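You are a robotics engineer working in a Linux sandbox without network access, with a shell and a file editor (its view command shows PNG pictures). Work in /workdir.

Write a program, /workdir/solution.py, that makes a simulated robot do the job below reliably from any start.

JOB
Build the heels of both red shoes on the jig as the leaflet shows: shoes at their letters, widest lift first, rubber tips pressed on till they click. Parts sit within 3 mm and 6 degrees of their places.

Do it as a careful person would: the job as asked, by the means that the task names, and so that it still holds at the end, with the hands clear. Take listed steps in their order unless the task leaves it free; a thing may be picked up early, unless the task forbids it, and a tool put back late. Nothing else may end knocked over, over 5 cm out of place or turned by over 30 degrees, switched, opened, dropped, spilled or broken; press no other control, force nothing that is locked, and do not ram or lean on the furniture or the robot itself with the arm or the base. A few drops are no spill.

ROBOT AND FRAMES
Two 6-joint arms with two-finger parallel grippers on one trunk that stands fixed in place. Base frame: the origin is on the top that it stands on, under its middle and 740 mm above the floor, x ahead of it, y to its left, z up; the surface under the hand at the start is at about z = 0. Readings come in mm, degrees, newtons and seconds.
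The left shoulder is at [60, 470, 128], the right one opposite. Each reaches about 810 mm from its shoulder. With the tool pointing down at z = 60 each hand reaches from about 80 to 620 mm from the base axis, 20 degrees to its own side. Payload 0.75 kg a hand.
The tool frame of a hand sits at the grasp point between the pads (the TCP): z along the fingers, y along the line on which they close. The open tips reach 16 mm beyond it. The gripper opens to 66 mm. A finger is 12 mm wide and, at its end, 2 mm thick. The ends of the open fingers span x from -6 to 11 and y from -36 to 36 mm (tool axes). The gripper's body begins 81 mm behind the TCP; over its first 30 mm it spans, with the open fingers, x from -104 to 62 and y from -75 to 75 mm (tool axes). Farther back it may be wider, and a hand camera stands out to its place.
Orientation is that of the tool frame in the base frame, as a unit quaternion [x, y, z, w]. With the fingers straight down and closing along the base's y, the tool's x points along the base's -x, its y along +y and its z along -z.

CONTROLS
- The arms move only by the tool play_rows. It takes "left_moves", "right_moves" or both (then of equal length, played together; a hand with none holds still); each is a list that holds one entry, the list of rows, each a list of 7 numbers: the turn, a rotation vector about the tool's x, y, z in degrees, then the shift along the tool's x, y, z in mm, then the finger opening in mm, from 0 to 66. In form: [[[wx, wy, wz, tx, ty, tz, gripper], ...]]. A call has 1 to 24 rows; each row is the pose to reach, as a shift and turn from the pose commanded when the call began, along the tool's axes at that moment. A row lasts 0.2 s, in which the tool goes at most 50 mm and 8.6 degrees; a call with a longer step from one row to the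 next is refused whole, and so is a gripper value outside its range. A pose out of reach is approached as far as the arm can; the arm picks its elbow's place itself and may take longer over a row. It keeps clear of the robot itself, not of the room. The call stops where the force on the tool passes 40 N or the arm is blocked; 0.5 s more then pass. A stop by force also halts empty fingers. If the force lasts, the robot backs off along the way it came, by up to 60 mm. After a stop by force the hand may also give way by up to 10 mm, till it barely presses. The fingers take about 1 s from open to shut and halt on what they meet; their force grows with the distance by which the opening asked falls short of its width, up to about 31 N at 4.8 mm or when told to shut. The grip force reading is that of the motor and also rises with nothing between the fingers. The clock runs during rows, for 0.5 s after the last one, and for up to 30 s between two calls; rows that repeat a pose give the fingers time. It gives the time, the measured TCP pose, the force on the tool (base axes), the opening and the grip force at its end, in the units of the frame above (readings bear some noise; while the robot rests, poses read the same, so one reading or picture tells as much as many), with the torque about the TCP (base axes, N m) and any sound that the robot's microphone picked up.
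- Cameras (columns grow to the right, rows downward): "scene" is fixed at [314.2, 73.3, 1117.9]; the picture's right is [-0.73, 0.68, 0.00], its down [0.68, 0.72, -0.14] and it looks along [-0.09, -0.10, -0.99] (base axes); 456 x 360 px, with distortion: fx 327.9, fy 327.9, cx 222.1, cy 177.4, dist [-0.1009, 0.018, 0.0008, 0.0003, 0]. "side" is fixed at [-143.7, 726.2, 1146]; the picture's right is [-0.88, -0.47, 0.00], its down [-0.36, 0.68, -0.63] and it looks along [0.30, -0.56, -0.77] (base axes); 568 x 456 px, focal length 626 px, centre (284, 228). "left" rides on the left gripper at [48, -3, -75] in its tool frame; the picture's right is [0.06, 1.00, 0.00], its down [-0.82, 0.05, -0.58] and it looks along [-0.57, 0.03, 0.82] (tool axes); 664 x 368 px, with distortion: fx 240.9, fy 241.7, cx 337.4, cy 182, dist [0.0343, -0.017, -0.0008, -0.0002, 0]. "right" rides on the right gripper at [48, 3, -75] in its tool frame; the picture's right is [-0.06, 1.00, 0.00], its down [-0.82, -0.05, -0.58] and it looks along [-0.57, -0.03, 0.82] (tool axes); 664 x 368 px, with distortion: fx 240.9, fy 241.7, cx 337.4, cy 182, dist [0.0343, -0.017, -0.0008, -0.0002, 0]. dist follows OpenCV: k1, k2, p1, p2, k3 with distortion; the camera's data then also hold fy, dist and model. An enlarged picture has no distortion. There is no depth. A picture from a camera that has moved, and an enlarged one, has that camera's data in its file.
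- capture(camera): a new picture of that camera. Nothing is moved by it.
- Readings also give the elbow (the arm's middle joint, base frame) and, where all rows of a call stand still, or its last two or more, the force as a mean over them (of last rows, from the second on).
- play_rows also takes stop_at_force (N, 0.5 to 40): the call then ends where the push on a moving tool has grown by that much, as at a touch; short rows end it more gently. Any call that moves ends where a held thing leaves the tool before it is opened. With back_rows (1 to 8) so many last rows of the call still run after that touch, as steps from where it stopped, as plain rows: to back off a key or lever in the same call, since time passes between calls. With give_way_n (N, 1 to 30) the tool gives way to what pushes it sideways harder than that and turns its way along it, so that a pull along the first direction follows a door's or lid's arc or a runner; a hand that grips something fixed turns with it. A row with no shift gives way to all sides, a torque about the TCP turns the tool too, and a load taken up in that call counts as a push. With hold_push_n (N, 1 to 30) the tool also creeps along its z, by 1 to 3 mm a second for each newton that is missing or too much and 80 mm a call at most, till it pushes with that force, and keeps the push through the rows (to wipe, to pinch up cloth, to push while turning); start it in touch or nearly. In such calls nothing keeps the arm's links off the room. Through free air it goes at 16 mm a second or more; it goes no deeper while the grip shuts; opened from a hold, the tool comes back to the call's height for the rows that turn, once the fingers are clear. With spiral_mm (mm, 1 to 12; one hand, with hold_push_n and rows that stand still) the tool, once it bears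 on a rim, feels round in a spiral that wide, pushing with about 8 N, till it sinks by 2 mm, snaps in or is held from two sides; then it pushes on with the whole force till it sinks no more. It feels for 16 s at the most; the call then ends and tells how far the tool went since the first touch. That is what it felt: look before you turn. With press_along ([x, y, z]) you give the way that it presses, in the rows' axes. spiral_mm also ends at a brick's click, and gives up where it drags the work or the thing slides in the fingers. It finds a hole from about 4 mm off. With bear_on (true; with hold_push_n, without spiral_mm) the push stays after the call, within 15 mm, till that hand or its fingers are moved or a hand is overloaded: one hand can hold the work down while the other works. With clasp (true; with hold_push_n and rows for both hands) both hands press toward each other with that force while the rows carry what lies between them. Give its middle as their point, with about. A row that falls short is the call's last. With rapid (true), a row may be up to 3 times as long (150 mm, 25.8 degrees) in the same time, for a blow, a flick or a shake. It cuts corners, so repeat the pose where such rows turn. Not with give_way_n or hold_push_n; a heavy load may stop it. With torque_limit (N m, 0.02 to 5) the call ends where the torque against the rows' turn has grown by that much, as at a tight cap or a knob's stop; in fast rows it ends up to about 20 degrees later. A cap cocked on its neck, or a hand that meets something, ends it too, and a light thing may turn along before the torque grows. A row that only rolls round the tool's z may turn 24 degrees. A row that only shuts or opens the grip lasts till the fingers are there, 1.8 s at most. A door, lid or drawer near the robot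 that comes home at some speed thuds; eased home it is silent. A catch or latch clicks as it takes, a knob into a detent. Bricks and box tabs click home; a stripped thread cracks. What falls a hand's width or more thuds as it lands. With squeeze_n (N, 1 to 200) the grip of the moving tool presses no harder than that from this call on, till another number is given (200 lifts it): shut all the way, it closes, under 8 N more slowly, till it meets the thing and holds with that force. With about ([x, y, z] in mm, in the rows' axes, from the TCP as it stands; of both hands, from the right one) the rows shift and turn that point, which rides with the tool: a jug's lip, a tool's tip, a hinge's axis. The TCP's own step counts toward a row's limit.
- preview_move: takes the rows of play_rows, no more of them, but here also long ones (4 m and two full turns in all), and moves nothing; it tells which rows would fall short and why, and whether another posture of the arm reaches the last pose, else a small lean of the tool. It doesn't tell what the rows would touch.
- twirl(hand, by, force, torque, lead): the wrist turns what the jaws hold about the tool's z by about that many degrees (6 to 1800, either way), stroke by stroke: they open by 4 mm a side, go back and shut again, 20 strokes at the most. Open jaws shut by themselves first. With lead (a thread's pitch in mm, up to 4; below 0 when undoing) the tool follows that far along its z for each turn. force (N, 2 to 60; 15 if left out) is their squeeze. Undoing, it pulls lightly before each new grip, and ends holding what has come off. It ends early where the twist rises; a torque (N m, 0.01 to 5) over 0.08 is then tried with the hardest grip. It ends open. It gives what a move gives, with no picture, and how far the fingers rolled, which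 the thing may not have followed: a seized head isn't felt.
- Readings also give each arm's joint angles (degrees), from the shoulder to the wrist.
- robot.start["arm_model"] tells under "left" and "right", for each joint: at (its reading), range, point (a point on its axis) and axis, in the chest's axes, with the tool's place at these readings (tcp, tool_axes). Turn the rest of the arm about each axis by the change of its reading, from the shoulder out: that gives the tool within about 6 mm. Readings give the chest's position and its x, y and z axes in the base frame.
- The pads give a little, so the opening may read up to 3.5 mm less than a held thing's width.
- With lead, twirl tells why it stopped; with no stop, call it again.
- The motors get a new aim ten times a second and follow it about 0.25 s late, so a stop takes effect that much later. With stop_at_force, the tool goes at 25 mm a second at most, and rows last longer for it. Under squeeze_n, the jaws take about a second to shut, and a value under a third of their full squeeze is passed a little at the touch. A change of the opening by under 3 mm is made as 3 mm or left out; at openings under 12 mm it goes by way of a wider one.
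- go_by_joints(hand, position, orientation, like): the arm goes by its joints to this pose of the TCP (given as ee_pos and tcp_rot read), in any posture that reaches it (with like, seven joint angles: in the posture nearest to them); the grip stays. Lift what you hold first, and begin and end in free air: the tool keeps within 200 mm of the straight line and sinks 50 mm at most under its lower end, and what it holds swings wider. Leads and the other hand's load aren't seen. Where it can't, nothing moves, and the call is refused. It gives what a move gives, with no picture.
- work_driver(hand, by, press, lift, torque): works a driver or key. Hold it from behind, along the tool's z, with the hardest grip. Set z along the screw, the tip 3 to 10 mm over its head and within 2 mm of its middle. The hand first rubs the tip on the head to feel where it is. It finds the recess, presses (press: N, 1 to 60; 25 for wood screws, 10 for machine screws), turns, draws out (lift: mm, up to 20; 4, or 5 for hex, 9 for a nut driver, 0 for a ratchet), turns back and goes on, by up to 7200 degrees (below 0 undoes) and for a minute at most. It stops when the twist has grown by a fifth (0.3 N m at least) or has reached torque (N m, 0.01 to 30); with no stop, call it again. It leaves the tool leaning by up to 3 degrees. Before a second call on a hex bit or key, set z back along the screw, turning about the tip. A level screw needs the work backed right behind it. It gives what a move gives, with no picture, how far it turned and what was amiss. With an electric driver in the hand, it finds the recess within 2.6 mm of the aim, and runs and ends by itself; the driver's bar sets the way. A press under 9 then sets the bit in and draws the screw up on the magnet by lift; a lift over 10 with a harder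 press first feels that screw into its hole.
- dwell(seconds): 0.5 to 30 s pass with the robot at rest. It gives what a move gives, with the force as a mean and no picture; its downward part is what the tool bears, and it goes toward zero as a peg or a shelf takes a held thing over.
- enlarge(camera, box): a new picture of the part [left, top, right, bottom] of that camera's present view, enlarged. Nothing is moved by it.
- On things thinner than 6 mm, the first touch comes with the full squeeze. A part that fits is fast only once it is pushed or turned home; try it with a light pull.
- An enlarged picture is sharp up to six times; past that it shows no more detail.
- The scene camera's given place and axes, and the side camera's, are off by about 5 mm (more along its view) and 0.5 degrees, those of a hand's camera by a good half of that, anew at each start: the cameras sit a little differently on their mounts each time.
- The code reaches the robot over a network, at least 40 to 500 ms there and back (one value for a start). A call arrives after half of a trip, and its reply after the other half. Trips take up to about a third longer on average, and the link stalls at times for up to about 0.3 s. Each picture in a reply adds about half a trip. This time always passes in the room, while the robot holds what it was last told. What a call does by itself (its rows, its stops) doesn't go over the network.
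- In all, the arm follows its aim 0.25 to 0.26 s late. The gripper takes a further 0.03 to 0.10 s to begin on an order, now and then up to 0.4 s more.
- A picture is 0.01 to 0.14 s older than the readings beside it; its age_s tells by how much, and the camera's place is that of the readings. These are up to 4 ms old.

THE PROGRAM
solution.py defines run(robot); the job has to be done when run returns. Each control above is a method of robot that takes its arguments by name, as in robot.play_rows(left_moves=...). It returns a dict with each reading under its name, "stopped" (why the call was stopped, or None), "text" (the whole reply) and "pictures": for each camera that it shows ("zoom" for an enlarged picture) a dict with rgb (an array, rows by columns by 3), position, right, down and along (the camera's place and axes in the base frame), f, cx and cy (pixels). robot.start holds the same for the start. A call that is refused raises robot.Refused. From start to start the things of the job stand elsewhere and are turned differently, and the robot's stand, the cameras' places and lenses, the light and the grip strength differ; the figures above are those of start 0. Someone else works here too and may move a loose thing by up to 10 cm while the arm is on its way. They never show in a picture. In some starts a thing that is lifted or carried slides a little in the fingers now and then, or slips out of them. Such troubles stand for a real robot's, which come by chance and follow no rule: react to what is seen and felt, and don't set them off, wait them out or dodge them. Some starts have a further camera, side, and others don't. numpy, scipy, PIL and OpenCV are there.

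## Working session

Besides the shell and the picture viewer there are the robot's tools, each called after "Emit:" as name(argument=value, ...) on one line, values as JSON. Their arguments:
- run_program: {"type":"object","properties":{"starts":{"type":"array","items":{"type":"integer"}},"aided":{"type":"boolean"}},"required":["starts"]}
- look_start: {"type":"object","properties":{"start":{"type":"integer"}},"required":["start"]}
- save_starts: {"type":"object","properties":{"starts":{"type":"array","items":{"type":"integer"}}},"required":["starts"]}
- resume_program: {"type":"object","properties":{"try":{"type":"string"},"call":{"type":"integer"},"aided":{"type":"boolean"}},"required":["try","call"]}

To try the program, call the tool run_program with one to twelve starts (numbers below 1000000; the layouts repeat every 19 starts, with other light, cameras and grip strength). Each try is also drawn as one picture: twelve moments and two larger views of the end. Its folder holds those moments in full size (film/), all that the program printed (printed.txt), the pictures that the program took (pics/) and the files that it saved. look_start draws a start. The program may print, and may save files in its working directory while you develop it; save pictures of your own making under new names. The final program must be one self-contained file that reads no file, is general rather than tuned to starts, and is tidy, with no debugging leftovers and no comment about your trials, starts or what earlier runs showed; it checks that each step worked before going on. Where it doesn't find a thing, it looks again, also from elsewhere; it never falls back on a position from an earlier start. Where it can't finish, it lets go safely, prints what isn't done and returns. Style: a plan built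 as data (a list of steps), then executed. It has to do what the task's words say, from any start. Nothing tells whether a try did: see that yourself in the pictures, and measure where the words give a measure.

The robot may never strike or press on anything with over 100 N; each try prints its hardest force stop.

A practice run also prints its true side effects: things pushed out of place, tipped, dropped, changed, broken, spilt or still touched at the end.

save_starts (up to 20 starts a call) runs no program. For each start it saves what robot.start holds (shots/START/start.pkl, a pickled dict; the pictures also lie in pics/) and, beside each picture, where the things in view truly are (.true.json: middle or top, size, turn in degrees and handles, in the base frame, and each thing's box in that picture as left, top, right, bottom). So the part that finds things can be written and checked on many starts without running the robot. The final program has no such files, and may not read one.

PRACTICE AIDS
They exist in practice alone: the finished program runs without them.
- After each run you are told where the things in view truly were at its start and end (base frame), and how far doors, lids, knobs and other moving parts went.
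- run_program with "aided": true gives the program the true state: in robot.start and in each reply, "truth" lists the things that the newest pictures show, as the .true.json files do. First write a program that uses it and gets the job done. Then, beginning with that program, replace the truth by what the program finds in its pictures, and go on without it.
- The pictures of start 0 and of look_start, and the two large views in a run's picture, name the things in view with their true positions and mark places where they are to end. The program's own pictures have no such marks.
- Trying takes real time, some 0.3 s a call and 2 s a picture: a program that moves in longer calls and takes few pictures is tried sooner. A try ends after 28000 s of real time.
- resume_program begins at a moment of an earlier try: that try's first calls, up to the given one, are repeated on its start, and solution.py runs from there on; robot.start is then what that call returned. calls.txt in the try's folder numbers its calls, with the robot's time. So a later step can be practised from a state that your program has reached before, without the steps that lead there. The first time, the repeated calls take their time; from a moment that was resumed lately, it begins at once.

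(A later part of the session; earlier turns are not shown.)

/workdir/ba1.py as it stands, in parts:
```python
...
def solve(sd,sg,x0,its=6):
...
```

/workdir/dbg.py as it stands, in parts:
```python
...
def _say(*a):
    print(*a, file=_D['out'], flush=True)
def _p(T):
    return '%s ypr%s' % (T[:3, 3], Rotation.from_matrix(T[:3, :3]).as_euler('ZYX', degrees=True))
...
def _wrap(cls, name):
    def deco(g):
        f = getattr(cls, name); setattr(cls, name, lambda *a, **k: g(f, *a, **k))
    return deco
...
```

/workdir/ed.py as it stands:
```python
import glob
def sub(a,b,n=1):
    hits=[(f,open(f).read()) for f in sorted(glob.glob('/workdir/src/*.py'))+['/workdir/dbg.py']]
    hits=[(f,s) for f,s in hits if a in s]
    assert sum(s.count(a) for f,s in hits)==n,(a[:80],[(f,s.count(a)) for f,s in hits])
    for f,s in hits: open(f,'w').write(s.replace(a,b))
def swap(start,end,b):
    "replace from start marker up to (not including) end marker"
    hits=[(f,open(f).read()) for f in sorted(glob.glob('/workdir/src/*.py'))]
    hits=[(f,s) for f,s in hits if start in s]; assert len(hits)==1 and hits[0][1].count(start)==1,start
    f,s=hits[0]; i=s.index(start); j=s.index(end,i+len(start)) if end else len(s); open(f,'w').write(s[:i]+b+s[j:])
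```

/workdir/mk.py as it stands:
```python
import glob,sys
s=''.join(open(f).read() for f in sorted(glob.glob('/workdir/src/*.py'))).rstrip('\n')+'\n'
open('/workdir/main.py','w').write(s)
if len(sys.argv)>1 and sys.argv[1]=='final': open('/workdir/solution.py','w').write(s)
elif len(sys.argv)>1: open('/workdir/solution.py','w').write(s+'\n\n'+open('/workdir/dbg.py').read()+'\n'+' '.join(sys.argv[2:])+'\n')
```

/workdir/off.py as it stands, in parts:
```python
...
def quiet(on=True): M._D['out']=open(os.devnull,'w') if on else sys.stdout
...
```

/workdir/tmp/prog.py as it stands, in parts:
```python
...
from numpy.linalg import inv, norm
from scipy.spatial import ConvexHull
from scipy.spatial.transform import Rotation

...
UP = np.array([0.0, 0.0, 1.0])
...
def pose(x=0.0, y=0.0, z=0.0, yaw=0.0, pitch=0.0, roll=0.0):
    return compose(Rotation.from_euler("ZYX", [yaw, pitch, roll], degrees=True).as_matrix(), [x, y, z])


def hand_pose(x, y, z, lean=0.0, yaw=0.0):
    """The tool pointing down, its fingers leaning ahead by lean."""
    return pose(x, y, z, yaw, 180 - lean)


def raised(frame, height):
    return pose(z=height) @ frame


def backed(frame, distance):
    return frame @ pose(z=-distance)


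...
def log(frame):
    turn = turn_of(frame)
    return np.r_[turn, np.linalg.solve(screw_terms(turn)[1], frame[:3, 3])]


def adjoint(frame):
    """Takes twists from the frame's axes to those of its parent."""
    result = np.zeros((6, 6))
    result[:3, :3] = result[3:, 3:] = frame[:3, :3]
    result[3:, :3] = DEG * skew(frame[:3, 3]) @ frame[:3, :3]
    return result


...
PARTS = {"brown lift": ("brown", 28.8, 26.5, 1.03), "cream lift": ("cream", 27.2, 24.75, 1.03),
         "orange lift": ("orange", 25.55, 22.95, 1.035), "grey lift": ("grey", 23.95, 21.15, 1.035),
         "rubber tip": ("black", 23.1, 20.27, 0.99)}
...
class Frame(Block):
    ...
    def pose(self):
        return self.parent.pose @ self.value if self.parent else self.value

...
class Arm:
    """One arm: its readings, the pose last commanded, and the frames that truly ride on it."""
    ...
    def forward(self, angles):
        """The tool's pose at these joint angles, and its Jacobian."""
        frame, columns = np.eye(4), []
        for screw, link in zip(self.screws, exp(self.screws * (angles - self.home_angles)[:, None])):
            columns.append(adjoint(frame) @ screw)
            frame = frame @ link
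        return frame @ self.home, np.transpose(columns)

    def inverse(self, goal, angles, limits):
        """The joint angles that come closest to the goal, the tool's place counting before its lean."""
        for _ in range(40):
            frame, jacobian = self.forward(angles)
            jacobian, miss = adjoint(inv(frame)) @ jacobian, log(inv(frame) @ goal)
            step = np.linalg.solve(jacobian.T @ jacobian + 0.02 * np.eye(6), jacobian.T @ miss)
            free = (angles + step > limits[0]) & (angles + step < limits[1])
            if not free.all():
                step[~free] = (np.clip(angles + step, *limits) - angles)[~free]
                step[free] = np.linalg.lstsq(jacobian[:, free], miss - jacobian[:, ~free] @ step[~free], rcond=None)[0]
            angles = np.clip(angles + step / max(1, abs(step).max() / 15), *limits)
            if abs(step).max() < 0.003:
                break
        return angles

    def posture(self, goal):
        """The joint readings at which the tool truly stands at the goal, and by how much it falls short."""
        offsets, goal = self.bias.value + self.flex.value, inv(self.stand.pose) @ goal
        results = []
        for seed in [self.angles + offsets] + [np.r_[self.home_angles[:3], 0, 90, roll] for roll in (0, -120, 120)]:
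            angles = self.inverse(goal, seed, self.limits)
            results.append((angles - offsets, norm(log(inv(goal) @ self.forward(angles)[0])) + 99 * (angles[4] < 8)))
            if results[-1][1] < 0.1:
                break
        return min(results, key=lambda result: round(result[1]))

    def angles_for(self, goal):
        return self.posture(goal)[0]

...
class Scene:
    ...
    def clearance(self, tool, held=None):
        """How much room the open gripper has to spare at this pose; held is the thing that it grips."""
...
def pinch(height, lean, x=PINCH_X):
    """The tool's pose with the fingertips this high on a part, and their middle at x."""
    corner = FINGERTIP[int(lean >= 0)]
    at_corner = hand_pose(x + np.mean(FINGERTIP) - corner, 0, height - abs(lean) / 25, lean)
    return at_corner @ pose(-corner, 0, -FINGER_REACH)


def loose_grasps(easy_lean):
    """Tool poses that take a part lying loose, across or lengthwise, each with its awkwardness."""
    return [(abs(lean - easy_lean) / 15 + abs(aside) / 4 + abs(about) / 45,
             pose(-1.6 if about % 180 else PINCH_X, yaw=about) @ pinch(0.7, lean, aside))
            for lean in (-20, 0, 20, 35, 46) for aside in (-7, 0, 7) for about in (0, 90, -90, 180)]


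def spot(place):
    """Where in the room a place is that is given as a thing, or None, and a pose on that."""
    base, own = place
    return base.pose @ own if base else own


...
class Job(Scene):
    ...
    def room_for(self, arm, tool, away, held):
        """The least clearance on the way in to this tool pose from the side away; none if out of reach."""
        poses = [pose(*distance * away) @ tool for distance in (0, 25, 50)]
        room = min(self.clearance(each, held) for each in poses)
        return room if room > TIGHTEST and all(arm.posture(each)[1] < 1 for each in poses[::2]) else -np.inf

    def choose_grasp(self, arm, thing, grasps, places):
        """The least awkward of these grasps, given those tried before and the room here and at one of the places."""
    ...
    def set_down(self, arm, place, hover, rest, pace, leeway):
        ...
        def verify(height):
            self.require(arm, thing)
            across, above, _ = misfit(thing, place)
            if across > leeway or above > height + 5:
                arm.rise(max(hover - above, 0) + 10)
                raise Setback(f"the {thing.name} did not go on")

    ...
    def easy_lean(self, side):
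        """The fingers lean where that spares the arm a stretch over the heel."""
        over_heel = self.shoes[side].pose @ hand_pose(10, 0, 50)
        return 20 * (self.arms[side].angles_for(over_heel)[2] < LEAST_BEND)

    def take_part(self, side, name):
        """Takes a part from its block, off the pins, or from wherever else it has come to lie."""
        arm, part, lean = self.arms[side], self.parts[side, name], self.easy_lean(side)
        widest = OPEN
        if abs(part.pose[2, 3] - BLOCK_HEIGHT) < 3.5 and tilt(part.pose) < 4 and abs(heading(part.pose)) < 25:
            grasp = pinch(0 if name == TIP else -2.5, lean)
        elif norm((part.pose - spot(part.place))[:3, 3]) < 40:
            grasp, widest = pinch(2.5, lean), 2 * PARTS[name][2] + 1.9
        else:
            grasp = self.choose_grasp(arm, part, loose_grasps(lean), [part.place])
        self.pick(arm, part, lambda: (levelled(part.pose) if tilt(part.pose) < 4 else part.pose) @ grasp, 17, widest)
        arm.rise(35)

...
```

```bash
cd /workdir && cat > t80.py <<'E'
import sys,off,numpy as np
from numpy.linalg import inv,norm
M=off.M; off.quiet()
np.set_printoptions(precision=1,suppress=True,linewidth=220)
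O=off.Off('037_start334'); j=O.at(96,True); arm=O.arm; part=O.T['right grey lift']
g=M.backed(part.pose@M.pinch(2.5,20),52)
goal=inv(arm.stand.pose)@g; angles=arm.angles+arm.bias.value+arm.flex.value; limits=arm.limits
print(limits)
for _ in range(40):
    frame, jacobian = arm.forward(angles)
    jacobian, miss = M.adjoint(inv(frame)) @ jacobian, M.log(inv(frame) @ goal)
    step = np.linalg.solve(jacobian.T @ jacobian + 0.02 * np.eye(6), jacobian.T @ miss)
    free = (angles + step > limits[0]) & (angles + step < limits[1])
    if not free.all():
        step[~free] = (np.clip(angles + step, *limits) - angles)[~free]
        step[free] = np.linalg.lstsq(jacobian[:, free], miss - jacobian[:, ~free] @ step[~free], rcond=None)[0]
    print(angles,miss,norm(miss).round(1),free)
    angles = np.clip(angles + step / max(1, abs(step).max() / 15), *limits)
E
python t80.py
```

```text
[[-173. -102.   26. -173. -103. -173.]
 [ 173.   68.  176.  173.  124.  173.]]
[ 74.6  23.5  68.8 -19.5  83.3  75.7] [ 24.9   0.2  -8.2   1.7  69.8 -46.2] 87.7 [ True  True False  True False  True]
[ 78.8  32.   53.8 -25.9  97.6  75.3] [ 16.6   4.3  -7.5  -6.6  56.4 -29.6] 66.7 [ True  True False  True False  True]
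[ 84.6  42.3  38.8 -38.9 111.8  72.7] [  5.6  13.8  -7.5 -21.2  49.8 -14.4] 58.4 [ True False False  True False  True]
[ 88.7  48.1  35.9 -53.9 114.6  70.2] [ -2.1  27.2  -7.8 -26.1  40.5 -11.2] 57.0 [ True False False  True False  True]
[ 91.2  54.9  32.5 -68.9 117.8  65.3] [-11.5  39.6  -7.3 -31.3  32.9  -7.6] 62.2 [ True False False  True False  True]
[ 92.2  62.2  28.9 -83.9 121.2  57.5] [-23.3  50.   -6.3 -36.8  27.4  -6.4] 72.4 [ True False False  True  True  True]
[ 92.2  68.   26.  -96.2 112.9  47.4] [-28.3  63.    3.  -20.1  -6.5   4.4] 72.5 [ True False False  True  True  True]
[ 91.7  68.   26.  -96.5 112.2  50.4] [-26.7  64.1   0.4 -15.9  -6.7   0.9] 71.5 [ True False False  True  True  True]
[ 91.6  68.   26.  -95.8 112.5  51.1] [-26.3  63.5  -0.  -17.4  -7.2  -1.5] 71.2 [ True False False  True  True  True]
[ 91.8  68.   26.  -95.5 112.5  51.1] [-26.1  63.3   0.1 -18.8  -7.7  -0.9] 71.4 [ True False False  True  True  True]
[ 91.8  68.   26.  -95.7 112.5  51.2] [-26.1  63.5   0.  -18.6  -7.6  -0. ] 71.5 [ True False False  True  True  True]
[ 91.8  68.   26.  -95.8 112.4  51.2] [-26.1  63.6  -0.  -18.1  -7.5   0. ] 71.5 [ True False False  True  True  True]
[ 91.8  68.   26.  -95.8 112.4  51.2] [-26.1  63.6  -0.  -18.1  -7.4  -0.2] 71.4 [ True False False  True  True  True]
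[ 91.8  68.   26.  -95.7 112.5  51.2] [-26.1  63.5  -0.  -18.2  -7.5  -0.3] 71.4 [ True False False  True  True  True]
[ 91.8  68.   26.  -95.7 112.5  51.2] [-26.1  63.5   0.  -18.3  -7.5  -0.3] 71.5 [ True False False  True  True  True]
[ 91.8  68.   26.  -95.7 112.4  51.2] [-26.1  63.5  -0.  -18.2  -7.5  -0.2] 71.5 [ True False False  True  True  True]
[ 91.8  68.   26.  -95.7 112.4  51.2] [-26.1  63.5  -0.  -18.2  -7.5  -0.2] 71.5 [ True False False  True  True  True]
[ 91.8  68.   26.  -95.7 112.4  51.2] [-26.1  63.5  -0.  -18.2  -7.5  -0.2] 71.5 [ True False False  True  True  True]
[ 91.8  68.   26.  -95.7 112.4  51.2] [-26.1  63.5  -0.  -18.2  -7.5  -0.2] 71.5 [ True False False  True  True  True]
[ 91.8  68.   26.  -95.7 112.4  51.2] [-26.1  63.5  -0.  -18.2  -7.5  -0.2] 71.5 [ True False False  True  True  True]
[ 91.8  68.   26.  -95.7 112.4  51.2] [-26.1  63.5  -0.  -18.2  -7.5  -0.2] 71.5 [ True False False  True  True  True]
[ 91.8  68.   26.  -95.7 112.4  51.2] [-26.1  63.5  -0.  -18.2  -7.5  -0.2] 71.5 [ True False False  True  True  True]
[ 91.8  68.   26.  -95.7 112.4  51.2] [-26.1  63.5  -0.  -18.2  -7.5  -0.2] 71.5 [ True False False  True  True  True]
[ 91.8  68.   26.  -95.7 112.4  51.2] [-26.1  63.5  -0.  -18.2  -7.5  -0.2] 71.5 [ True False False  True  True  True]
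[ 91.8  68.   26.  -95.7 112.4  51.2] [-26.1  63.5  -0.  -18.2  -7.5  -0.2] 71.5 [ True False False  True  True  True]
[ 91.8  68.   26.  -95.7 112.4  51.2] [-26.1  63.5  -0.  -18.2  -7.5  -0.2] 71.5 [ True False False  True  True  True]
[ 91.8  68.   26.  -95.7 112.4  51.2] [-26.1  63.5  -0.  -18.2  -7.5  -0.2] 71.5 [ True False False  True  True  True]
[ 91.8  68.   26.  -95.7 112.4  51.2] [-26.1  63.5  -0.  -18.2  -7.5  -0.2] 71.5 [ True False False  True  True  True]
[ 91.8  68.   26.  -95.7 112.4  51.2] [-26.1  63.5  -0.  -18.2  -7.5  -0.2] 71.5 [ True False False  True  True  True]
[ 91.8  68.   26.  -95.7 112.4  51.2] [-26.1  63.5  -0.  -18.2  -7.5  -0.2] 71.5 [ True False False  True  True  True]
[ 91.8  68.   26.  -95.7 112.4  51.2] [-26.1  63.5  -0.  -18.2  -7.5  -0.2] 71.5 [ True False False  True  True  True]
[ 91.8  68.   26.  -95.7 112.4  51.2] [-26.1  63.5  -0.  -18.2  -7.5  -0.2] 71.5 [ True False False  True  True  True]
[ 91.8  68.   26.  -95.7 112.4  51.2] [-26.1  63.5  -0.  -18.2  -7.5  -0.2] 71.5 [ True False False  True  True  True]
[ 91.8  68.   26.  -95.7 112.4  51.2] [-26.1  63.5  -0.  -18.2  -7.5  -0.2] 71.5 [ True False False  True  True  True]
[ 91.8  68.   26.  -95.7 112.4  51.2] [-26.1  63.5  -0.  -18.2  -7.5  -0.2] 71.5 [ True False False  True  True  True]
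[ 91.8  68.   26.  -95.7 112.4  51.2] [-26.1  63.5  -0.  -18.2  -7.5  -0.2] 71.5 [ True False False  True  True  True]
[ 91.8  68.   26.  -95.7 112.4  51.2] [-26.1  63.5  -0.  -18.2  -7.5  -0.2] 71.5 [ True False False  True  True  True]
[ 91.8  68.   26.  -95.7 112.4  51.2] [-26.1  63.5  -0.  -18.2  -7.5  -0.2] 71.5 [ True False False  True  True  True]
[ 91.8  68.   26.  -95.7 112.4  51.2] [-26.1  63.5  -0.  -18.2  -7.5  -0.2] 71.5 [ True False False  True  True  True]
[ 91.8  68.   26.  -95.7 112.4  51.2] [-26.1  63.5  -0.  -18.2  -7.5  -0.2] 71.5 [ True False False  True  True  True]
```

```bash
cd /workdir && cp -r src tmp/src_037 && cat > t81.py <<'E'
import sys,off,time,numpy as np
from numpy.linalg import inv,norm
from scipy.optimize import lsq_linear
M=off.M; off.quiet()
np.set_printoptions(precision=1,suppress=True,linewidth=220)
O=off.Off('037_start334'); j=O.at(96,True); arm=O.arm; part=O.T['right grey lift']
old=M.Arm.inverse
def new(self, goal, angles, limits):
    angles=np.clip(angles,*limits)
    for k in range(40):
        frame, jacobian = self.forward(angles)
        jacobian, miss = M.adjoint(inv(frame)) @ jacobian, M.log(inv(frame) @ goal)
        damping = (0.02 + 0.004*k*min(norm(miss),50))**.5*np.eye(6)
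        step = lsq_linear(np.r_[jacobian, damping], np.r_[miss, np.zeros(6)], np.clip(limits - angles, -15, 15), "bvls").x
        angles = angles + step
        if abs(step).max() < 0.003: break
    return angles
rnd=np.random.default_rng(0)
G=[M.backed(part.pose@M.pose(roll=r)@M.pinch(2.5,l),d) for l in (0,20,35,46) for r in (0,9) for d in (0,50)]
G+=[M.hand_pose(rnd.uniform(100,400),rnd.uniform(-450,80),rnd.uniform(20,260),rnd.uniform(-25,45),rnd.choice([0,0,90,-90,180])+rnd.uniform(-30,30))@M.pose(roll=rnd.uniform(-30,30)) for _ in range(400)]
res=[]
for f in (old,new):
    M.Arm.inverse=f; t=time.process_time(); res.append([arm.posture(g) for g in G]); print('time',time.process_time()-t)
for i in range(16): print(i,res[0][i][0],round(res[0][i][1],1),res[1][i][0],round(res[1][i][1],1))
a=np.array([r[1] for r in res[0]]); b=np.array([r[1] for r in res[1]])
print('reach old',(a<1).sum(),'new',(b<1).sum(),'worse',(b>a+1).sum(),'better',(a>b+1).sum(), 'other branch',sum(abs(p[0]-q[0]).max()>1 for p,q in zip(*res) if p[1]<.1 and q[1]<.1))
for i in np.where(abs(a-b)>3)[0][:40]: print(i,res[0][i][0],round(a[i],1),res[1][i][0],round(b[i],1))
E
timeout 500 python t81.py
```

```text
time 9.124666334
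time 15.119581383
0 [ 89.1  68.8  25.  -84.6 126.8  46.1] 80.6 [ 72.8  50.2  25.  -15.2 112.2  68.5] 22.0
1 [ 90.5  68.8  25.  -99.8 113.8  46.3] 90.3 [ 73.9  45.7  25.  -15.8 105.8  68.5] 33.5
2 [ 89.   68.8  25.  -84.4 126.8  51.6] 83.9 [ 71.4  49.8  25.  -11.3 112.1  69.4] 13.4
3 [  90.3   68.8   25.  -100.9  115.7   51.9] 94.1 [ 72.1  45.   25.  -11.7 107.4  69.4] 23.5
4 [ 89.1  68.8  25.  -85.6 126.8  51.9] 64.2 [ 79.7  52.4  25.  -34.6 112.8  63.7] 12.8
5 [ 92.3  68.8  25.  -99.6 115.4  52.2] 70.9 [ 82.5  48.2  25.  -35.9 108.4  63.8] 22.7
6 [ 78.3  51.5  25.  -30.3 112.6  67.3] 5.1 [ 78.3  51.5  25.  -30.3 112.6  67.3] 5.1
7 [  92.1   68.8   25.  -100.7  117.3   58.8] 75.0 [ 80.9  47.   25.  -31.5 109.8  67.4] 13.5
8 [ 83.7  55.   25.  -47.3 113.7  62.2] 4.7 [ 83.7  55.   25.  -47.3 113.7  62.2] 4.7
9 [ 93.5  68.8  25.  -98.4 117.   56.1] 55.5 [ 87.6  51.5  25.  -48.8 111.1  62.2] 12.9
10 [ 82.9  49.9  32.7 -43.  108.9  69.9] 0.0 [ 82.9  49.9  32.7 -43.  108.9  69.9] 0.0
11 [ 86.4  50.1  25.  -44.9 112.3  67.4] 4.9 [ 86.4  50.1  25.  -44.9 112.3  67.4] 4.9
12 [ 86.3  53.9  31.7 -55.3 111.1  64.8] 0.0 [ 86.3  53.9  31.7 -55.3 111.1  64.8] 0.0
13 [ 90.5  54.4  25.  -57.4 113.3  62. ] 5.2 [ 90.5  54.4  25.  -57.4 113.3  62. ] 5.2
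14 [ 86.1  45.2  46.3 -52.1 101.3  76.2] 0.0 [ 86.1  45.2  46.3 -52.1 101.3  76.2] 0.0
15 [ 89.9  49.6  31.8 -53.5 110.8  71. ] 0.0 [ 89.9  49.6  31.8 -53.5 110.8  71. ] 0.0
reach old 358 new 357 worse 1 better 31 other branch 0
0 [ 89.1  68.8  25.  -84.6 126.8  46.1] 80.6 [ 72.8  50.2  25.  -15.2 112.2  68.5] 22.0
1 [ 90.5  68.8  25.  -99.8 113.8  46.3] 90.3 [ 73.9  45.7  25.  -15.8 105.8  68.5] 33.5
2 [ 89.   68.8  25.  -84.4 126.8  51.6] 83.9 [ 71.4  49.8  25.  -11.3 112.1  69.4] 13.4
3 [  90.3   68.8   25.  -100.9  115.7   51.9] 94.1 [ 72.1  45.   25.  -11.7 107.4  69.4] 23.5
4 [ 89.1  68.8  25.  -85.6 126.8  51.9] 64.2 [ 79.7  52.4  25.  -34.6 112.8  63.7] 12.8
5 [ 92.3  68.8  25.  -99.6 115.4  52.2] 70.9 [ 82.5  48.2  25.  -35.9 108.4  63.8] 22.7
7 [  92.1   68.8   25.  -100.7  117.3   58.8] 75.0 [ 80.9  47.   25.  -31.5 109.8  67.4] 13.5
9 [ 93.5  68.8  25.  -98.4 117.   56.1] 55.5 [ 87.6  51.5  25.  -48.8 111.1  62.2] 12.9
20 [  39.    68.8   25.    86.8   93.7 -110.5] 96.3 [  55.5   49.    25.     5.8   86.2 -116.5] 53.3
27 [ 92.1  68.8  25.  -78.6 126.8  48.9] 77.3 [ 78.8  52.9  25.  -22.4 109.3  65.2] 22.6
37 [ 86.1  68.8  25.  -71.9 106.6  68.5] 51.6 [ 74.8  56.4  25.  -26.3 102.4  66. ] 13.6
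57 [ 82.1 -15.1 160.6 -85.1  13.6 133.4] 0.0 [ 78.3 -15.6 159.1 -51.2  11.   96.3] 3.6
62 [ 39.9  68.8  25.   76.5 126.8  80.1] 101.5 [ 58.2  50.   25.    3.3 104.3  54.3] 33.5
79 [ 45.   39.6  25.   15.6 114.9 173.9] 38.5 [  42.2   41.7   25.    23.2  115.1 -151.1] 8.6
80 [ 82.4  68.8  25.  -87.4 126.8  58.4] 100.0 [ 63.1  48.7  25.   -8.2 106.   78.2] 20.3
84 [ 44.1  53.7  25.    6.6 126.8 173.9] 57.9 [  43.8   53.1   25.    13.1  124.5 -130. ] 14.7
93 [ 42.5  68.8  25.   53.8 126.8  -9.1] 118.3 [ 58.5  57.6  25.    1.9  96.  -23.6] 35.6
126 [  44.    68.8   25.   103.5  113.5 -138. ] 104.4 [ 62.1  41.3  25.    0.9 104.3 173.9] 46.0
146 [ 44.6  51.7  25.   44.9 102.5 173.9] 47.9 [  57.7   46.3   25.     6.7  101.4 -172.1] 21.2
156 [ 47.3  42.2  25.   -0.6 126.8 -44.3] 14.0 [ 47.5  41.6  25.   -1.1 122.9 -44.4] 2.8
190 [ 86.   68.8  25.  -96.5 103.8 134.9] 58.7 [ 80.1  53.   25.  -49.7  98.2 136.9] 30.3
191 [ 73.8  68.8  25.  -43.6  92.2  47.3] 51.3 [60.7 62.9 25.  -2.9 90.7 39.7] 24.3
196 [ 50.4  50.4  25.   52.  126.8 173.9] 53.8 [  60.    41.5   29.6   22.4  126.8 -171.9] 26.7
209 [102.6  68.8  25.  -61.5 126.8 134. ] 57.6 [ 87.8  57.3  25.  -10.4 119.4 151.8] 18.0
226 [ 79.1  68.8  25.  -78.  126.8  10.1] 94.5 [ 62.1  52.6  25.  -13.8 105.6  34.5] 35.7
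233 [  77.2   68.8   25.  -112.6  106.1   12.4] 103.8 [ 62.   42.3  25.  -18.3  96.9  32.1] 43.1
261 [  41.1   61.4   25.    44.8  103.9 -155.7] 34.2 [  50.6   55.6   25.    14.8  102.6 -151.5] 10.4
367 [ 82.8  52.8  25.  -41.   98.8  85.5] 38.9 [ 71.8  50.   25.  -10.2  98.8  82.8] 17.0
374 [ 78.2  68.8  25.  -86.5 113.6 -12.2] 56.7 [ 68.5  52.7  25.  -35.6 108.1  -9.7] 11.9
394 [  59.7   49.    25.    34.6  126.8 -118.4] 33.0 [  62.    46.3   25.    25.6  117.4 -120.2] 7.5
```

```bash
cd /workdir && cat > t82.py <<'E'
import sys,off,time,numpy as np
from numpy.linalg import inv,norm
from scipy.optimize import lsq_linear
M=off.M; off.quiet()
np.set_printoptions(precision=1,suppress=True,linewidth=220)
O=off.Off('037_start334'); j=O.at(96,True); arm=O.arm; part=O.T['right grey lift']
old=M.Arm.inverse
def mk(c):
  def new(self, goal, angles, limits):
    angles=np.clip(angles,*limits)
    for k in range(40):
        frame, jacobian = self.forward(angles)
        jacobian, miss = M.adjoint(inv(frame)) @ jacobian, M.log(inv(frame) @ goal)
        damping = (0.02 + c*norm(miss))**.5*np.eye(6)
        step = lsq_linear(np.r_[jacobian, damping], np.r_[miss, np.zeros(6)], np.clip(limits - angles, -15, 15), "bvls").x
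        angles = angles + step
        if abs(step).max() < 0.003: break
    return angles
  return new
rnd=np.random.default_rng(0)
G=[M.backed(part.pose@M.pose(roll=r)@M.pinch(2.5,l),d) for l in (0,20,35,46) for r in (0,9) for d in (0,50)]
G+=[M.hand_pose(rnd.uniform(100,400),rnd.uniform(-450,80),rnd.uniform(20,260),rnd.uniform(-25,45),rnd.choice([0,0,90,-90,180])+rnd.uniform(-30,30))@M.pose(roll=rnd.uniform(-30,30)) for _ in range(600)]
res=[]
for f in (old,mk(0),mk(.003),mk(.02)):
    M.Arm.inverse=f; t=time.process_time(); res.append([arm.posture(g) for g in G]); print('time',time.process_time()-t)
A=np.array([[r[1] for r in x] for x in res]); best=A.min(0)
for k,a in enumerate(A): print('reach',(a<1).sum(),'worse than best',(a>best+1).sum(),(a>best+10).sum(),'other branch',sum(abs(p[0]-q[0]).max()>1 for p,q in zip(res[0],res[k]) if p[1]<.1 and q[1]<.1))
E
timeout 550 python t82.py
```

```text
time 16.524586616
time 19.554792896000002
time 21.195225531999995
time 22.87799269
reach 529 worse than best 46 42 other branch 0
reach 529 worse than best 0 0 other branch 0
reach 529 worse than best 0 0 other branch 0
reach 529 worse than best 0 0 other branch 0
```

```bash
cd /workdir && cat > e1.py <<'E'
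from ed import *
swap('    def inverse(self, goal, angles, limits):','    def posture(self, goal):','''    def inverse(self, goal, angles, limits):
        """The joint angles within the limits that come closest to the goal, a degree counting as a millimetre."""
        angles = np.clip(angles, *limits)
        for _ in range(40):
            frame, jacobian = self.forward(angles)
            jacobian, miss = adjoint(inv(frame)) @ jacobian, log(inv(frame) @ goal)
            step = lsq_linear(np.r_[jacobian, 0.14 * np.eye(6)], np.r_[miss, np.zeros(6)],
                              np.clip(limits - angles, -15, 15), "bvls").x
            angles = angles + step
            if abs(step).max() < 0.003:
                break
        return angles

''')
sub('from scipy.spatial import ConvexHull\n','from scipy.optimize import lsq_linear\nfrom scipy.spatial import ConvexHull\n')
sub('above > height + 5:','above > height + (5 if thing.landmark else 3):')
sub('''def loose_grasps(easy_lean):''','''def perched_grasps(easy_lean):
    """Tool poses that take a part off the pins, each with its awkwardness."""
    return [(abs(lean - easy_lean) / 15 + abs(roll) / 4, pose(roll=roll) @ pinch(2.5, lean))
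            for lean in (0, 20, 35, 46) for roll in (-9, 0, 9)]


def loose_grasps(easy_lean):''')
sub('''            grasp, widest = pinch(2.5, lean), 2 * PARTS[name][2] + 1.9
''','''            grasp, widest = self.choose_grasp(arm, part, perched_grasps(lean), [part.place]), 2 * PARTS[name][2] + 1.9
''')
E
python e1.py && cat >> dbg.py <<'E'
@_wrap(Arm, 'move')
def _(f, s, *g, **k):
    for x in g:
        r = s.posture(x)[1]
        if r > 1: _say(' == SHORT move %.1f' % r, _p(x @ pose(pitch=180)))
    return f(s, *g, **k)
@_wrap(Arm, 'approach')
def _(f, s, g, away=UP, via=(), *a, **k):
    for i, x in enumerate([g, *via]):
        r = s.posture(x)[1]
        if r > 1: _say(' == SHORT', 'via' if i else 'approach', '%.1f' % r, _p(x @ pose(pitch=180)))
    return f(s, g, away, via, *a, **k)
E
cat > t83.py <<'E'
import sys,off,numpy as np
M=off.M; off.quiet()
np.set_printoptions(precision=1,suppress=True,linewidth=220)
def test(run,n,name):
    O=off.Off(run); j=O.at(n,True); arm=O.arm; part=O.T[name]; lean=j.easy_lean(arm.side)
    print(run,n,M._p(np.linalg.inv(M.spot(part.place))@part.pose),'easy',lean)
    for k in range(3):
        try:
            g=j.choose_grasp(arm,part,M.perched_grasps(lean),[part.place]); t=part.pose@g
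            print('  ',M._p(g@M.pose(pitch=180)),j.room_for(arm,t,-t[:3,2],part),j.room_for(arm,M.spot(part.place)@g,M.UP,part),arm.angles_for(t))
        except M.Setback as e: print(e)
test('037_start334',96,'right grey lift')
import re
for run in ['037_start335','037_start320']:
  L=open(f'runs/{run}/trace.txt').read().split('\n')
  for nm in ['right rubber tip','left rubber tip']:
    i=[k for k,l in enumerate(L) if l.startswith('STEP press the '+nm.split()[0])][0]
    n=[int(l.split()[1]) for l in L[:i] if l.startswith('PIC')][-1]
    test(run,n,nm)
E
timeout 300 python t83.py; grep -n "" runs/037_start334/calls.txt 2>/dev/null | sed -n 248,256p; ls; ls tries 2>/dev/null | tail -3
```

```text
037_start334 96 [ 1.8  2.9 10.2] ypr[ -0.8   0.2 -26.8] easy 20
the right grey lift lies where the hand cannot take it
the right grey lift lies where the hand cannot take it
the right grey lift lies where the hand cannot take it
037_start335 115 [-0.   0.   2.4] ypr[-0.  0. -0.] easy 20
   [ 3.8  0.  20.2] ypr[  0. -20.   0.] 11.153333238506324 10.53087087918881 [ 75.3  31.1  59.1 -17.5  84.8  76.5]
   [10.   0.  19.2] ypr[ 0. -0.  0.] 12.144278443462365 10.626577659314577 [67.4 37.7 45.6  2.  96.4 67.6]
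   [ 3.8  3.2 19.9] ypr[  3.3 -19.7  -9.6] 10.947061586927262 10.580066185144378 [ 76.1  40.2  43.8 -19.8  99.1  71.9]
037_start335 127 [-0.   0.   2.4] ypr[0. 0. 0.] easy 0
   [10.   0.  19.2] ypr[ 0. -0.  0.] 11.949180659173354 10.301221240024795 [60.8  8.7 92.3 -2.3 80.1 61.7]
   [ 3.8  0.  20.2] ypr[  0. -20.   0.] 10.87304267527347 10.204428317787261 [ 71.    3.4 101.4 -22.4  70.6  78. ]
   [-1.1  0.  19.5] ypr[  0. -35.   0.] 10.379628867081138 10.118203588392845 [ 78.8   2.4 107.8 -39.9  68.2  93.8]
037_start320 116 [0.  0.  2.4] ypr[ 0.  0. -0.] easy 0
   [10.   0.  19.2] ypr[ 0. -0.  0.] 11.528936322359943 10.671090341680785 [64.6 26.1 65.9  2.2 89.5 69.4]
   [ 3.8  0.  20.2] ypr[  0. -20.   0.] 10.806039069183281 10.554543071827716 [ 73.1  20.8  76.5 -17.5  79.3  81.3]
   [10.  3. 19.] ypr[ 0.  0. -9.] 10.998296734213671 10.712595264564467 [ 66.2  34.   53.3  -1.4 102.6  70.6]
037_start320 127 [0.  0.  2.4] ypr[ 0.  0. -0.] easy 0
   [10.   0.  19.2] ypr[ 0. -0.  0.] 12.051809290866334 11.013047994153538 [64.2 17.1 80.4 -2.6 83.  62.9]
   [ 3.8  0.  20.2] ypr[  0. -20.   0.] 11.183557916353706 10.916474786579691 [ 73.4  12.1  89.9 -22.7  73.4  77.2]
   [10.  3. 19.] ypr[ 0.  0. -9.] 10.868038824538274 10.605024298754323 [62.  11.3 89.3  1.9 72.  59.7]
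248:248 480.8 s capture
249:249 484.0 s play_rows
250:250 484.2 s capture
251:251 486.3 s play_rows
252:252 487.5 s play_rows
253:253 487.6 s capture
254:254 489.5 s play_rows
255:255 491.7 s play_rows
256:256 492.0 s capture
__pycache__
ba0.py
ba1.py
both.sh
dbg.py
dev.py
e1.py
ed.py
ev.sh
ex1.py
ex2.py
fitfing.py
fitrest.py
fitsole.py
geo.py
lay.py
main.py
mk.py
mont.py
off.py
pics
q.sh
runs
sb.sh
sh.sh
shots
solution.py
src
st.sh
start0
sup.sh
t1.py
t10.py
t11.py
t12.py
t13.py
t14.py
t15.py
t16.py
t17.py
t18.py
t2.py
t20.py
t21.py
t22.py
t23.py
t24.py
t25.py
t26.py
t27.py
t28.py
t29.py
t3.py
t30.py
t31.py
t32.py
t33.py
t34.py
t35.py
t36.py
t37.py
t37b.py
t38.py
t38b.py
t39.py
t4.py
t40.py
t41.py
t42.py
t43.py
t44.py
t45.py
t46.py
t47.py
t48.py
t49.py
t5.py
t50.py
t51.py
t52.py
t53.py
t54.py
t55.py
t56.py
t57.py
t58.py
t59.py
t6.py
t60.py
t60x.py
t61.py
t62.py
t63.py
t64.py
t65.py
t66.py
t67.py
t68.py
t69.py
t7.py
t70.py
t71.py
t72.py
t73.py
t74.py
t75.py
t76.py
t77.py
t78.py
t79.py
t8.py
t80.py
t81.py
t82.py
t83.py
t9.py
tmp
tp.py
tr.sh
v.py
view.py
z.py
```

```bash
cd /workdir && cat > t84.py <<'E'
import sys,off,numpy as np
M=off.M; off.quiet()
np.set_printoptions(precision=1,suppress=True,linewidth=220)
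O=off.Off('037_start334'); j=O.at(96,True); arm=O.arm; part=O.T['right grey lift']
for l in (20,35,46):
  for r in (0,9,13):
    g=M.pose(roll=r)@M.pinch(2.5,l); t=part.pose@g; p=M.spot(part.place)@g
    print(l,r,[round(arm.posture(M.backed(t,d))[1],1) for d in (0,25,50)],[round(j.clearance(M.backed(t,d),part),1) for d in (0,25,50)],[round(arm.posture(M.raised(p,d))[1],1) for d in (0,25,50)],[round(j.clearance(M.raised(p,d),part),1) for d in (0,25,50)])
E
timeout 300 python t84.py | sed 's/np.float64//g'
```

```text
20 0 [(12.8), (17.7), (22.7)] [(8.8), (23.3), (34.8)] [(0.0), (0.0), (0.0)] [(9.1), (26.5), (43.5)]
20 9 [(5.1), (9.2), (13.5)] [(11.0), (24.0), (44.0)] [(0.0), (0.0), (0.0)] [(8.5), (20.8), (37.8)]
20 13 [(1.5), (5.3), (9.2)] [(11.7), (26.0), (44.3)] [(0.0), (0.0), (0.0)] [(8.0), (18.3), (35.3)]
35 0 [(4.7), (8.7), (12.9)] [(8.3), (21.4), (29.8)] [(0.0), (0.0), (0.0)] [(-0.2), (-0.2), (-0.2)]
35 9 [(0.0), (1.3), (4.9)] [(10.6), (5.0), (-0.8)] [(0.0), (0.0), (0.0)] [(-0.2), (-0.2), (-0.2)]
35 13 [(0.0), (0.0), (1.1)] [(7.3), (-3.6), (-12.5)] [(0.0), (0.0), (0.0)] [(-0.2), (-0.2), (-0.2)]
46 0 [(0.0), (1.6), (5.2)] [(-2.9), (-4.6), (-3.3)] [(0.0), (0.0), (0.0)] [(-32.9), (-32.9), (-32.9)]
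46 9 [(0.0), (0.0), (0.0)] [(-20.7), (-29.2), (-30.5)] [(0.0), (0.0), (0.0)] [(-32.8), (-32.8), (-32.8)]
46 13 [(0.0), (0.0), (0.0)] [(-26.5), (-38.8), (-43.7)] [(0.0), (0.0), (0.0)] [(-32.9), (-32.9), (-32.9)]
```

```bash
cd /workdir && cat > e1.py <<'E'
from ed import *
swap('def perched_grasps(easy_lean):','def loose_grasps(easy_lean):','''def perched_grasps(easy_lean):
    """Tool poses that take a part off the pins, each with its awkwardness."""
    return [(abs(lean - easy_lean) / 15, pinch(2.5, lean)) for lean in (0, 20, 35)]


''')
E
python e1.py && python mk.py dev && awk 'length>120' main.py
```

```text
(no output)
```

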